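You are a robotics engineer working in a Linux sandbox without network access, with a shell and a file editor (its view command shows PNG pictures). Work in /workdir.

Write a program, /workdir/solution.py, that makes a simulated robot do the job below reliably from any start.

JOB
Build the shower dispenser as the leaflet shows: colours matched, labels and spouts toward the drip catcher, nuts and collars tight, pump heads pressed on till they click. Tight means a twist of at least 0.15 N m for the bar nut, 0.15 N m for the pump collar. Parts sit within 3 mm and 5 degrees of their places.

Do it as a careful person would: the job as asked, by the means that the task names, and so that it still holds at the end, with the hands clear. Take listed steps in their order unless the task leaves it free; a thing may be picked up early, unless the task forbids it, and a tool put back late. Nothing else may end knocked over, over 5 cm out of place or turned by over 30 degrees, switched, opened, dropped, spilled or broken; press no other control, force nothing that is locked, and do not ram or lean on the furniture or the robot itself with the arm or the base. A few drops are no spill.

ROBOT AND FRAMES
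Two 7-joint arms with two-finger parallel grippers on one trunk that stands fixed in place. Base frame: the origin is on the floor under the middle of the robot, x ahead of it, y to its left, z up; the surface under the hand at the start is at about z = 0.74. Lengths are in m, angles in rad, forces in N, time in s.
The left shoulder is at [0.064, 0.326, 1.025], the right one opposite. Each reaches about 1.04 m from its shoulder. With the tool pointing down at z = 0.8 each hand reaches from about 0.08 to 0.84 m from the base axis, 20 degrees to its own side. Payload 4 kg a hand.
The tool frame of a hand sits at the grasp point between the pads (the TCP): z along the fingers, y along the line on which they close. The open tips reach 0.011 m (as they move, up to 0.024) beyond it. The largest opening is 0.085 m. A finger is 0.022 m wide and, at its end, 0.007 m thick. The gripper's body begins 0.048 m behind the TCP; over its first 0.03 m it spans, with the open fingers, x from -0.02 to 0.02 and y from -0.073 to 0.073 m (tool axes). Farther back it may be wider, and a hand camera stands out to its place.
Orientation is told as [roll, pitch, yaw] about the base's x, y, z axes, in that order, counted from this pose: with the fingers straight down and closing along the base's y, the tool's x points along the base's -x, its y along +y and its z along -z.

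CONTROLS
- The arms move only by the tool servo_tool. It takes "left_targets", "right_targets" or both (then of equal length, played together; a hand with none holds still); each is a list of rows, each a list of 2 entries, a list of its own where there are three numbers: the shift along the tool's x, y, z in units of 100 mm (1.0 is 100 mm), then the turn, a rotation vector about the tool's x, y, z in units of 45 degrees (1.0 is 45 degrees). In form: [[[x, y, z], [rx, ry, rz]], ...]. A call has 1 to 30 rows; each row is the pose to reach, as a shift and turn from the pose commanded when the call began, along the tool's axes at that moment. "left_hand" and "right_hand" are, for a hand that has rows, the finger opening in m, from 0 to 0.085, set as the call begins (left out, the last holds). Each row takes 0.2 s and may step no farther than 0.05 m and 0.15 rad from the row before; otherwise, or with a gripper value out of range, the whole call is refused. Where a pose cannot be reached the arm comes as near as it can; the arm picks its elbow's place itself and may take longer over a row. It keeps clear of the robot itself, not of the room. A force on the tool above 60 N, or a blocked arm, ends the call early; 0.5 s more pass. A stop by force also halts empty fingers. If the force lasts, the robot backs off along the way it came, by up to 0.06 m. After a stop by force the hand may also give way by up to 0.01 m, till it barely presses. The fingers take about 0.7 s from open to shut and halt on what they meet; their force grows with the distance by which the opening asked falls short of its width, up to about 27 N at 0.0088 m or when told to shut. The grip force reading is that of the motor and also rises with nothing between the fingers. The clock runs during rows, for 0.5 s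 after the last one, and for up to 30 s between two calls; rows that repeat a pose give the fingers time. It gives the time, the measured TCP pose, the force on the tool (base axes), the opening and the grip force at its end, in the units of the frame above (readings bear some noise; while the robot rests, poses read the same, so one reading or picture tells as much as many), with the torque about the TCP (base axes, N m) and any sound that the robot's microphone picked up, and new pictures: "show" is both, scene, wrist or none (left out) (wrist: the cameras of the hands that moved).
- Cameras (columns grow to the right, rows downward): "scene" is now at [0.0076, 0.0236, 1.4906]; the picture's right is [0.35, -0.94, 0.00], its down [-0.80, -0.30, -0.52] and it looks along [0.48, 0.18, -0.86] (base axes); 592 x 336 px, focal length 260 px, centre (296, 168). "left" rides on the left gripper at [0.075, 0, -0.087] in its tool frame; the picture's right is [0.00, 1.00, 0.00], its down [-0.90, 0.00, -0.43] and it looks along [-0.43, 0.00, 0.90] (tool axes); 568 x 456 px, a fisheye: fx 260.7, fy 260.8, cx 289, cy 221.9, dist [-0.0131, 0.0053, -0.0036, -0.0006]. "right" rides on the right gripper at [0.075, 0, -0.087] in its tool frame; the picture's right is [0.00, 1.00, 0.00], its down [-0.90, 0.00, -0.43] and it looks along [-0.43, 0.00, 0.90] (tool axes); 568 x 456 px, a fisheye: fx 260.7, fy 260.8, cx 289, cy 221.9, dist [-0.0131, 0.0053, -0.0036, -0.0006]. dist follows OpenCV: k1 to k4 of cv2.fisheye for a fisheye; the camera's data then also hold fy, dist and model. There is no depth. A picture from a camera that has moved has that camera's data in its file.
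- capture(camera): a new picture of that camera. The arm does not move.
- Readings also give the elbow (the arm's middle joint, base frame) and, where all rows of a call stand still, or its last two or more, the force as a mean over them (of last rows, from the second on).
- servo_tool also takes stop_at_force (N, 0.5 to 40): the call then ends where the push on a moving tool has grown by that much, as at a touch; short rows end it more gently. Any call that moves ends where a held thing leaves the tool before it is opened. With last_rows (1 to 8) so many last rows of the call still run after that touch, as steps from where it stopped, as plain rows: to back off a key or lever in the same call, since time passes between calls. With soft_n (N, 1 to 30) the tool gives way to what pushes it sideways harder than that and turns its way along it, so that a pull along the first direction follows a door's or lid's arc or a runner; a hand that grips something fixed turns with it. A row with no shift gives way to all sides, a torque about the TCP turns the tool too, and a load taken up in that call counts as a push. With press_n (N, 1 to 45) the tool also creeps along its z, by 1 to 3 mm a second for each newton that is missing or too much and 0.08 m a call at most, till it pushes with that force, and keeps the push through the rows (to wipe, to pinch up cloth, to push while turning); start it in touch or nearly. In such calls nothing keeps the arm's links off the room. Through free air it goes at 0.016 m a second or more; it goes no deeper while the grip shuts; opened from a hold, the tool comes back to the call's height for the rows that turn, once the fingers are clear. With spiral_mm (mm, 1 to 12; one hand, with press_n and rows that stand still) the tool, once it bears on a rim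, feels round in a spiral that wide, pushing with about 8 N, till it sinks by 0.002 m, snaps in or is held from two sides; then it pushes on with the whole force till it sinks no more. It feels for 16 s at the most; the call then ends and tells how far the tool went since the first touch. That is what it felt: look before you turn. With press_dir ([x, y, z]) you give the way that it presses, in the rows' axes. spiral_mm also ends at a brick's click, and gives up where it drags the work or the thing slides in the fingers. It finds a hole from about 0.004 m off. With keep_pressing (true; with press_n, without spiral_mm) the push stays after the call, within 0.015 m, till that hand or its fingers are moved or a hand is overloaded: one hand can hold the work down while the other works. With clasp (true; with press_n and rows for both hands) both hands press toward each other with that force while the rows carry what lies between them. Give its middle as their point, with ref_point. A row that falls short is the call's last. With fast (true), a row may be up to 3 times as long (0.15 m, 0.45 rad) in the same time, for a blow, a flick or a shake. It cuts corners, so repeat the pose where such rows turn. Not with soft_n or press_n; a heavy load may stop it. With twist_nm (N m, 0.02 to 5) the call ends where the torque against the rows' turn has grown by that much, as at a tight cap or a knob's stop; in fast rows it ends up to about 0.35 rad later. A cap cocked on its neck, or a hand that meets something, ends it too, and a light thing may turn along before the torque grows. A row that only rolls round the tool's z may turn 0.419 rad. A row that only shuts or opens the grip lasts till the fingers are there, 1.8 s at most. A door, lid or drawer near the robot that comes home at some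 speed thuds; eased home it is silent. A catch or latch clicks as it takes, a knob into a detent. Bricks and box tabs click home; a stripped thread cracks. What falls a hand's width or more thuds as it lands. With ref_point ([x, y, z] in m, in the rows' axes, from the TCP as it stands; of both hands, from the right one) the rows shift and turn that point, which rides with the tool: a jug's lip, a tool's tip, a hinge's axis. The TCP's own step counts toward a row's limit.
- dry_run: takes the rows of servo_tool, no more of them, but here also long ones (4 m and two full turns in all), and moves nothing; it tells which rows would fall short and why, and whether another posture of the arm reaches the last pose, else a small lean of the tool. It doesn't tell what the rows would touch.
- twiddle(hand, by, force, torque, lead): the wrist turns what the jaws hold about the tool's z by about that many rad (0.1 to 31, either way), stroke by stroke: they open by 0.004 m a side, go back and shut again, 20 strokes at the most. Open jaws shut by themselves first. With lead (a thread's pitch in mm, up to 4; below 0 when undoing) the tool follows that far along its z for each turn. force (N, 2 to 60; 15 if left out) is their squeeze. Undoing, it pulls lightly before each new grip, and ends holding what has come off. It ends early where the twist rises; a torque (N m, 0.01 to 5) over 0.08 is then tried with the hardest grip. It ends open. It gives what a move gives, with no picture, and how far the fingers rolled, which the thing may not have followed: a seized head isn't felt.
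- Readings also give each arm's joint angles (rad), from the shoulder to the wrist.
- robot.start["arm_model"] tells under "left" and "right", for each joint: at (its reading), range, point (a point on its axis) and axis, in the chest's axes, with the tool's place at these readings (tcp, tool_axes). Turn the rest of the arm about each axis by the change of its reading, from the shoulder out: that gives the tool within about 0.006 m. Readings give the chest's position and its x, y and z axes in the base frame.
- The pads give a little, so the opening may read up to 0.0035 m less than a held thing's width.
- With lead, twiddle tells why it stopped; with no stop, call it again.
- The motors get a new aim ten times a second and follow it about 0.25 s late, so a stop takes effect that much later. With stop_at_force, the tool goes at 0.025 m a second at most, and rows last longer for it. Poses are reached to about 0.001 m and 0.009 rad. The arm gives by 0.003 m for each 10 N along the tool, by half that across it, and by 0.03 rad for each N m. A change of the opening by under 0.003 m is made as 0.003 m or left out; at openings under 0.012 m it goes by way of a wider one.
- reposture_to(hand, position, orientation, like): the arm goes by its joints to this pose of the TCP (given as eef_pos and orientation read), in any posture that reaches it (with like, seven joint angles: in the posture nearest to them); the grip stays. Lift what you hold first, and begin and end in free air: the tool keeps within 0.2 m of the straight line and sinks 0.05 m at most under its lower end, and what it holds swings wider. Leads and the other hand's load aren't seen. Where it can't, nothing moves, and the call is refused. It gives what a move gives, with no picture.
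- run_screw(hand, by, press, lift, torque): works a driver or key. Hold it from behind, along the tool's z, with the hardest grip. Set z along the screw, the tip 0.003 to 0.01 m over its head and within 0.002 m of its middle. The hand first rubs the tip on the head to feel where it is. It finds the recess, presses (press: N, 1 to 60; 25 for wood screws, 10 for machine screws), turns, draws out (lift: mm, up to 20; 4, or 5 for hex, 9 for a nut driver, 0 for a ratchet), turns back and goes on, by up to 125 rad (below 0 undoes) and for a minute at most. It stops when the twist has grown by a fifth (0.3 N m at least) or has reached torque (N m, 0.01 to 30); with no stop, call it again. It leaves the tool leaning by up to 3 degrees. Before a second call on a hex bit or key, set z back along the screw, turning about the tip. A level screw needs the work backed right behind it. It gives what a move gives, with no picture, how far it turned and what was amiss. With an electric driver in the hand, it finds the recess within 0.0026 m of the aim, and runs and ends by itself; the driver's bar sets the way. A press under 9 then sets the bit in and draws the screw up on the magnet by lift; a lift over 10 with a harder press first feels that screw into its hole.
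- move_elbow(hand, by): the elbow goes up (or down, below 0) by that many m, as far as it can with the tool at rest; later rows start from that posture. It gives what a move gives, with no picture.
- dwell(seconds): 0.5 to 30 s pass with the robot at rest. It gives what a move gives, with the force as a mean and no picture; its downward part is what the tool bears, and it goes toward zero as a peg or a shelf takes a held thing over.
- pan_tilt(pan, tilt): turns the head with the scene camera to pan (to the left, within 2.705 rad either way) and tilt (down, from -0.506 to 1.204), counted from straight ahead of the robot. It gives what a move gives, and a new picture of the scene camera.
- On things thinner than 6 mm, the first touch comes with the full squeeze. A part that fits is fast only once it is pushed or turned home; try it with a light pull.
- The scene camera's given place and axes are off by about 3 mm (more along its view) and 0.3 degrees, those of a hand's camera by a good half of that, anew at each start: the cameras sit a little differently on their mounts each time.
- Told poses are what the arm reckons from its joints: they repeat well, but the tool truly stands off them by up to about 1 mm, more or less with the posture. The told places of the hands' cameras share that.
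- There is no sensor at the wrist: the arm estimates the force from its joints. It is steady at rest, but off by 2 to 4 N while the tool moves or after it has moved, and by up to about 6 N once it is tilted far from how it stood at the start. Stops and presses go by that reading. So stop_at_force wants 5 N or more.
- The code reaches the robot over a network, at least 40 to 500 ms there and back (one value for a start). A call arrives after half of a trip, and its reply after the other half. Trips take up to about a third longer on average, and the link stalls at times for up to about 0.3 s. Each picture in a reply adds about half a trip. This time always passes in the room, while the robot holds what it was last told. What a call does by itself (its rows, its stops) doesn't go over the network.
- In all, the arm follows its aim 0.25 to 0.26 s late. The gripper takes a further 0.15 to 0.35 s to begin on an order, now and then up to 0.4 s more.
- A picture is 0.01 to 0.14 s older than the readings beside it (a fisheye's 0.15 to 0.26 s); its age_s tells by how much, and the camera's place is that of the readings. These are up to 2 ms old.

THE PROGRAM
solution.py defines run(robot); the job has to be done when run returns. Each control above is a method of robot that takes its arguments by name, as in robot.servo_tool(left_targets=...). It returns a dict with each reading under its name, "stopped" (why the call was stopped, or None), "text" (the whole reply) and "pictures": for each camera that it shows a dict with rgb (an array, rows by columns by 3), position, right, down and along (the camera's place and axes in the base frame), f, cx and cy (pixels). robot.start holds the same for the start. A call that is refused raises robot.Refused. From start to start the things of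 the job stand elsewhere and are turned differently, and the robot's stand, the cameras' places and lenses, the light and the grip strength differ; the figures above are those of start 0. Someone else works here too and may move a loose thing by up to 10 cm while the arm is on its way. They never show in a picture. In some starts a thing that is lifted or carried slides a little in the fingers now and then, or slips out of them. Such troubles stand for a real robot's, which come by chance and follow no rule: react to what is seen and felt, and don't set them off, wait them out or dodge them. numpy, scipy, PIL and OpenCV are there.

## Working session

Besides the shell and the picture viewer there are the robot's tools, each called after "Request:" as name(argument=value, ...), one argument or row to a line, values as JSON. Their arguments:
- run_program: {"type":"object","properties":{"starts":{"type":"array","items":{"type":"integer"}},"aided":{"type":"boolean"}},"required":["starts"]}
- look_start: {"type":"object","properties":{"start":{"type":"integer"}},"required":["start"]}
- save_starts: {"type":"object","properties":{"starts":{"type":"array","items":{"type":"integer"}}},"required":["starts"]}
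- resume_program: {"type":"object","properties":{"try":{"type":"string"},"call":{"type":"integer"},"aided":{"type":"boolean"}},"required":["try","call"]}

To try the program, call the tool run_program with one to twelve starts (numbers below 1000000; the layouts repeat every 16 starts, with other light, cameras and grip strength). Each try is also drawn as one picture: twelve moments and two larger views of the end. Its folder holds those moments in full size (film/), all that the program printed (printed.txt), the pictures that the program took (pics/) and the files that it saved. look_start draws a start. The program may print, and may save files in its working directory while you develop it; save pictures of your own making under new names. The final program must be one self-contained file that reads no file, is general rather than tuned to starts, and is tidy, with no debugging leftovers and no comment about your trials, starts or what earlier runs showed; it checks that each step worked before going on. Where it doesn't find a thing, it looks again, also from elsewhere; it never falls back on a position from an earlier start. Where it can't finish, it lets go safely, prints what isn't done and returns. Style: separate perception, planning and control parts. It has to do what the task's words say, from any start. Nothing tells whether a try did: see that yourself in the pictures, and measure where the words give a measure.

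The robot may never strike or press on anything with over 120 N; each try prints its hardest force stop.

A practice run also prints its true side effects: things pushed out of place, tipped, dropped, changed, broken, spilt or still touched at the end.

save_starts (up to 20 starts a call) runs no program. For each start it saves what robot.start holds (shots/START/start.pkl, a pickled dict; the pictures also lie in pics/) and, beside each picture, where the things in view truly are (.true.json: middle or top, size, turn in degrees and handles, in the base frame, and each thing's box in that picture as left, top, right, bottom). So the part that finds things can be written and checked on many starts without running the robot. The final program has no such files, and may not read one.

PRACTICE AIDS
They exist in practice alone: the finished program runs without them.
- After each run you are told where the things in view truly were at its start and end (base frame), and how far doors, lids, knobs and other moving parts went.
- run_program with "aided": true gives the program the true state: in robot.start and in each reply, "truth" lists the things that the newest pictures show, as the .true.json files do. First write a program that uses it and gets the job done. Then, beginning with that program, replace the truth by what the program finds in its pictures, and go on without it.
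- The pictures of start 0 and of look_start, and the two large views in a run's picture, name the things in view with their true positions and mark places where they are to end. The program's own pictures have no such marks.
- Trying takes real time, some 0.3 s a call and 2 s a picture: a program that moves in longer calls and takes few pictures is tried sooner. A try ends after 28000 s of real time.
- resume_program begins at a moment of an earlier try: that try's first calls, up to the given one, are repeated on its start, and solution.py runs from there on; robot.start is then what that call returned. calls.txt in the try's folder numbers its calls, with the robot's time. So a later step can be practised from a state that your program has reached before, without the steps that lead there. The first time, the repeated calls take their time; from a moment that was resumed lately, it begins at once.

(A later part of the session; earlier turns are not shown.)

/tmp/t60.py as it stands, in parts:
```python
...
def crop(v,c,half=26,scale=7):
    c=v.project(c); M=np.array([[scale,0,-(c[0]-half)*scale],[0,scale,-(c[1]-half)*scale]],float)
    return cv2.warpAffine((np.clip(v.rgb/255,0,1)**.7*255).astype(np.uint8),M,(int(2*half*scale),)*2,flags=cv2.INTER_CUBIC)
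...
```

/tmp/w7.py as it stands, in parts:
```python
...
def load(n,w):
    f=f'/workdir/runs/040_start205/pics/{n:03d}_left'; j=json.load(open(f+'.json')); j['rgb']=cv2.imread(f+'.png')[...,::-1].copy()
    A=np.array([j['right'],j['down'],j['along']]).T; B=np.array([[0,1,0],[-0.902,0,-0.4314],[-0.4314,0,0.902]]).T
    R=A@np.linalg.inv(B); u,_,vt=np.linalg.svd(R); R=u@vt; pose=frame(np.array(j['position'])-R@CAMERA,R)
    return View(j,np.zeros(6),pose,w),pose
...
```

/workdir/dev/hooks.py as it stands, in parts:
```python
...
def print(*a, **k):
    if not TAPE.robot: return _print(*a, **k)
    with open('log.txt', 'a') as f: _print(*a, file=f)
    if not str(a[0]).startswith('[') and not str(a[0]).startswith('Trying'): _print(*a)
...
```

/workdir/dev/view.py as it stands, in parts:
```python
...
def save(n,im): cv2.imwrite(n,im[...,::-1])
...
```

```bash
cd /workdir && python3 - <<'EOF'
import glob, json, numpy as np
from PIL import Image, ImageDraw
D = {
224: dict(s=(.419,.263,69), c=(.452,.25,-111), b=(.393,.273,-111), f=[(.368,.205,70),(.393,.272,69),(.419,.34,70)], n=[(.35,.158),(.437,.386)], h=(.437,.333,69)),
225: dict(s=(.45,.269,-23), c=(.436,.236,157), b=(.462,.294,157), f=[(.394,.322,-22),(.461,.294,-22),(.527,.265,-23)], n=[(.349,.342),(.573,.246)], h=(.387,.304,-23)),
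226: dict(s=(.506,.106,-101), c=(.471,.112,79), b=(.532,.101,79), f=[(.546,.172,-101),(.533,.1,-101),(.52,.03,-101)], n=[(.555,.221),(.51,-.019)], h=(.526,.175,-101)),
227: dict(s=(.448,.211,45), c=(.474,.186,45), b=(.429,.23,-135), f=[(.377,.18,46),(.429,.23,45),(.48,.281,45)], n=[(.342,.145),(.516,.316)], h=(.392,.166,45)),
228: dict(s=(.461,.214,-91), c=(.425,.214,89), b=(.488,.215,89), f=[(.489,.287,-91),(.489,.215,-91),(.488,.142,-89)], n=[(.487,.092),(.49,.336)], h=(.47,.286,-91)),
229: dict(s=(.463,.141,-154), c=(.447,.174,-154), b=(.475,.117,-154), f=[(.54,.149,-152),(.475,.117,-153),(.411,.085,-153)], n=[(.584,.171),(.366,.063)], h=(.531,.166,-153)),
230: dict(s=(.484,.225,11), c=(.491,.189,11), b=(.48,.251,-169), f=[(.408,.238,11),(.479,.252,12),(.55,.265,11)], n=[(.359,.229),(.599,.275)], h=(.554,.246,11)),
231: dict(s=(.436,.308,-92), c=(.401,.31,88), b=(.464,.307,88), f=[(.467,.379,-92),(.463,.307,-91),(.461,.235,-91)], n=[(.459,.185),(.468,.429)], h=(.444,.308,-92)),
232: dict(s=(.393,.202,-169), c=(.387,.237,-169), b=(.399,.175,-169), f=[(.469,.188,-169),(.399,.176,-169),(.328,.162,-168)], n=[(.279,.152),(.518,.199)], h=(.466,.208,-169)),
233: dict(s=(.447,.266,-128), c=(.418,.289,-128), b=(.468,.25,-128), f=[(.513,.306,-128),(.468,.25,-128),(.423,.193,-129)], n=[(.393,.154),(.544,.345)], h=(.498,.318,-129)),
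234: dict(s=(.451,.218,-20), c=(.439,.184,160), b=(.461,.243,160), f=[(.393,.267,-20),(.461,.243,-20),(.528,.219,-19)], n=[(.345,.285),(.575,.202)], h=(.386,.248,-20)),
235: dict(s=(.547,.278,12), c=(.554,.242,-168), b=(.54,.305,-167), f=[(.471,.288,12),(.541,.303,12),(.611,.319,14)], n=[(.422,.278),(.66,.33)], h=(.476,.269,13)),
}
ims=[]
for k,d in D.items():
    x,y,a=d['s']; r=np.radians(a); R=np.array([[np.cos(r),np.sin(r)],[-np.sin(r),np.cos(r)]])
    def L(p,sym=360):
        q=R@np.array([p[0]-x,p[1]-y])*1000
        t='' if len(p)<3 else ' %+d°'%((p[2]-a+sym/2)%sym-sym/2)
        return '(%4.0f,%4.0f%s)'%(q[0],q[1],t)
    print(k,'c',L(d['c'],180),'b',L(d['b'],180),'f',*[L(f) for f in d['f']],'n',*[L(n) for n in d['n']],'h',L(d['h']))
    f=sorted(glob.glob(f'runs/043_start{k}/film/11_*.png'))[-1]
    im=Image.open(f).convert('RGB')
    c=json.load(open(sorted(glob.glob(f'runs/043_start{k}/pics/*_scene.json'))[-1]))
    p=np.array([x,y,0.84])-np.array(c['position'])
    z=p@np.array(c['along']); s=im.size[0]/592
    u=(c['cx']+c['f']*(p@np.array(c['right']))/z)*s; v=(c['cy']+c['f']*(p@np.array(c['down']))/z)*s+18
    r=58*s
    cr=im.crop((int(u-r),int(v-r*.85),int(u+r),int(v+r*.85))).resize((380,323),Image.LANCZOS)
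    ImageDraw.Draw(cr).text((4,4),f'{k}',fill=(255,255,0))
    ims.append(cr)
W,H=ims[0].size
m=Image.new('RGB',(W*4,H*3))
for i,im in enumerate(ims): m.paste(im,((i%4)*W,(i//4)*H))
m.save('/tmp/a.png')
EOF
cmp solution.py old/final_042.py && cmp solution.py runs/043_start235/solution.py && echo same
```

```text
224 c (  -0, -35 +0°) b (   0,  28 +0°) f ( -72,  27 +1°) (  -1,  27 +0°) (  72,  28 +1°) n (-123,  27) ( 121,  27) h (  72,   8 +0°)
225 c (   0, -36 +0°) b (   1,  28 +0°) f ( -72,  27 +1°) (   0,  27 +1°) (  72,  26 +0°) n (-121,  28) ( 122,  27) h ( -72,   8 +0°)
226 c (   1, -36 +0°) b (  -0,  26 +0°) f ( -72,  27 +0°) (   1,  28 +0°) (  72,  28 +0°) n (-122,  26) ( 122,  28) h ( -72,   6 +0°)
227 c (   1, -36 +0°) b (  -0,  27 +0°) f ( -72,  28 +1°) (  -0,  27 +0°) (  72,  27 +0°) n (-122,  28) ( 122,  26) h ( -71,   8 +0°)
228 c (   1, -36 +0°) b (  -1,  27 +0°) f ( -73,  27 +0°) (  -1,  28 +0°) (  72,  28 +2°) n ( 122,  28) (-122,  27) h ( -72,   8 +0°)
229 c (  -0, -37 +0°) b (  -0,  27 +0°) f ( -73,  27 +2°) (  -0,  27 +1°) (  71,  28 +1°) n (-122,  26) ( 121,  28) h ( -72,   7 +1°)
230 c (   0, -37 +0°) b (   1,  26 +0°) f ( -72,  27 +0°) (   0,  27 +1°) (  72,  27 +0°) n (-122,  28) ( 122,  27) h (  73,   7 +0°)
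231 c (  -1, -35 +0°) b (   0,  28 +0°) f ( -72,  29 +0°) (   0,  27 +1°) (  72,  28 +1°) n ( 122,  27) (-122,  28) h (  -0,   8 +0°)
232 c (  -1, -36 +0°) b (  -1,  28 +0°) f ( -72,  28 +0°) (  -1,  27 +0°) (  71,  27 +1°) n ( 121,  27) (-122,  27) h ( -73,   8 +0°)
233 c (  -0, -37 +0°) b (  -0,  26 +0°) f ( -72,  27 +0°) (  -0,  26 +0°) (  72,  26 -1°) n ( 122,  26) (-122,  28) h ( -72,   8 -1°)
234 c (   0, -36 +0°) b (   1,  27 +0°) f ( -71,  26 +0°) (   1,  27 +0°) (  72,  27 +1°) n (-123,  27) ( 122,  27) h ( -71,   6 +0°)
235 c (  -1, -37 +0°) b (  -1,  28 +1°) f ( -72,  26 +0°) (  -1,  26 +0°) (  71,  27 +2°) n (-122,  26) ( 121,  27) h ( -71,   6 +1°)
same
```

View /tmp/a.png

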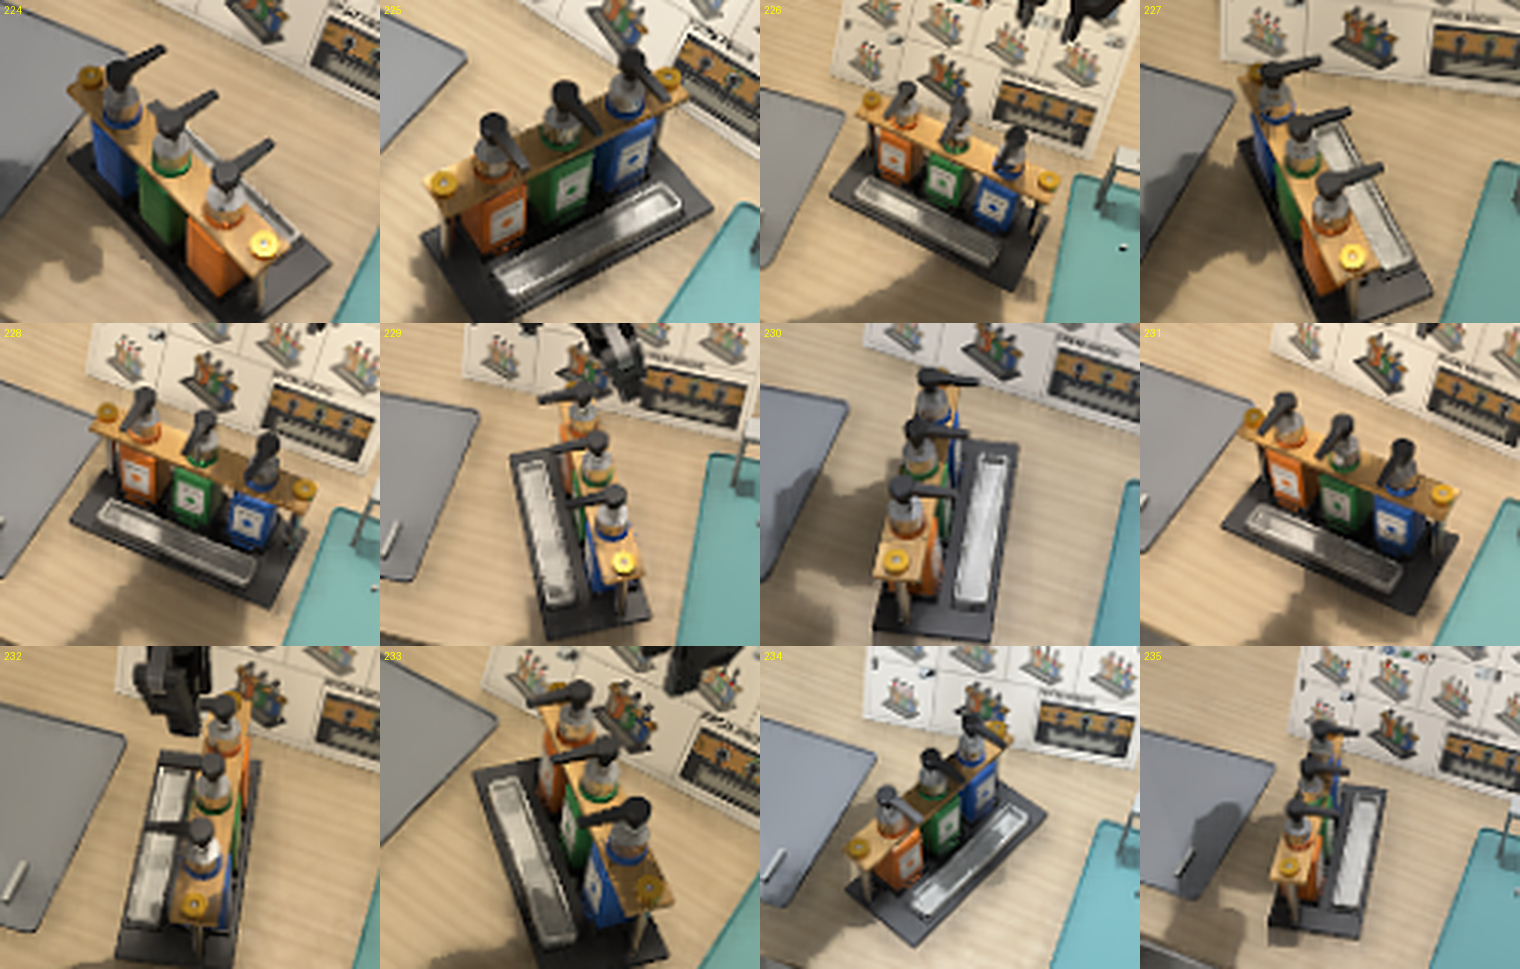

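View /workdir/runs/043_start228/film.png

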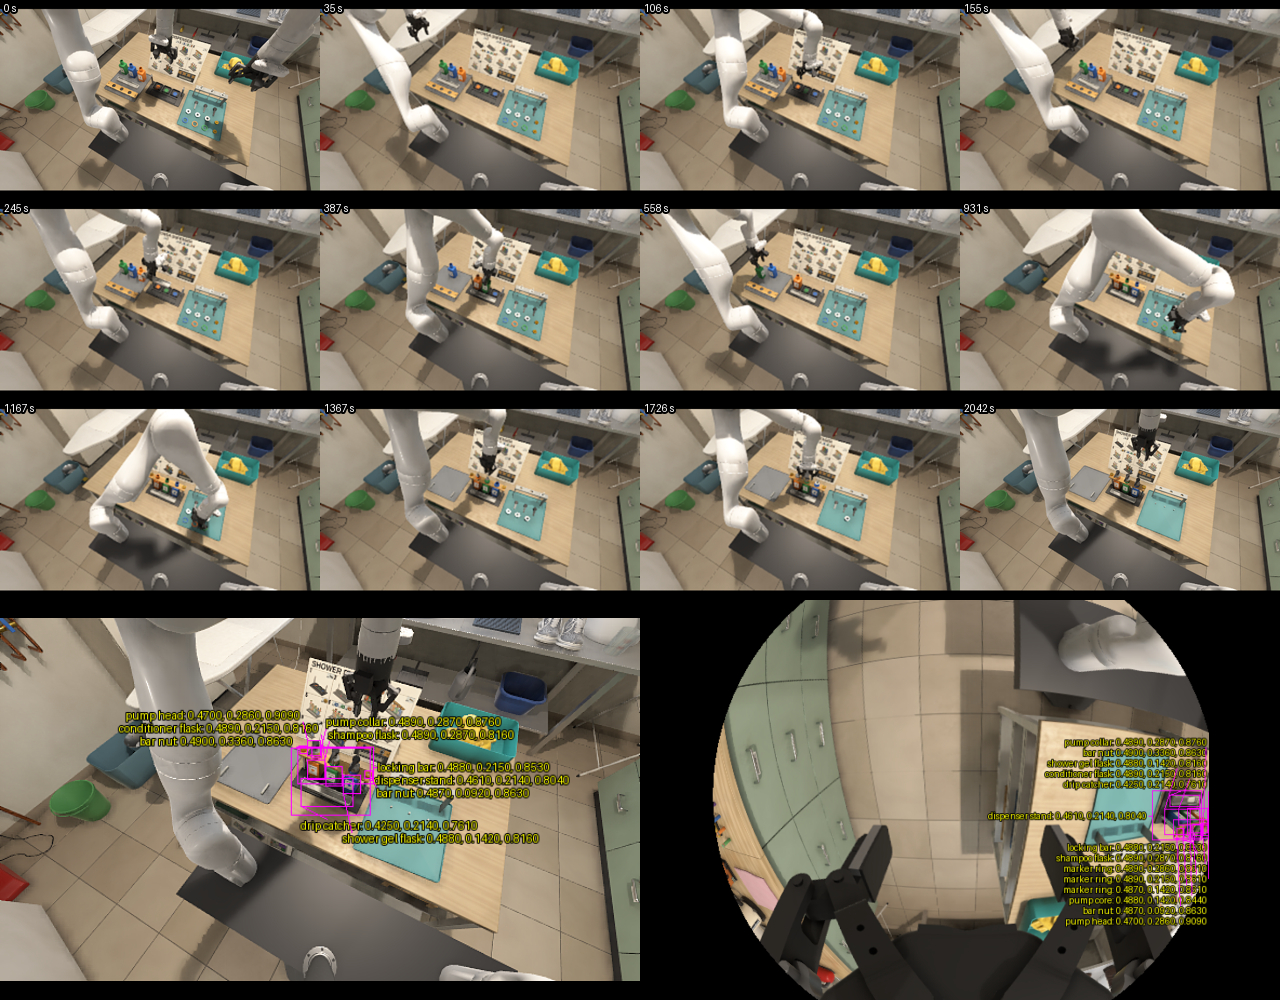

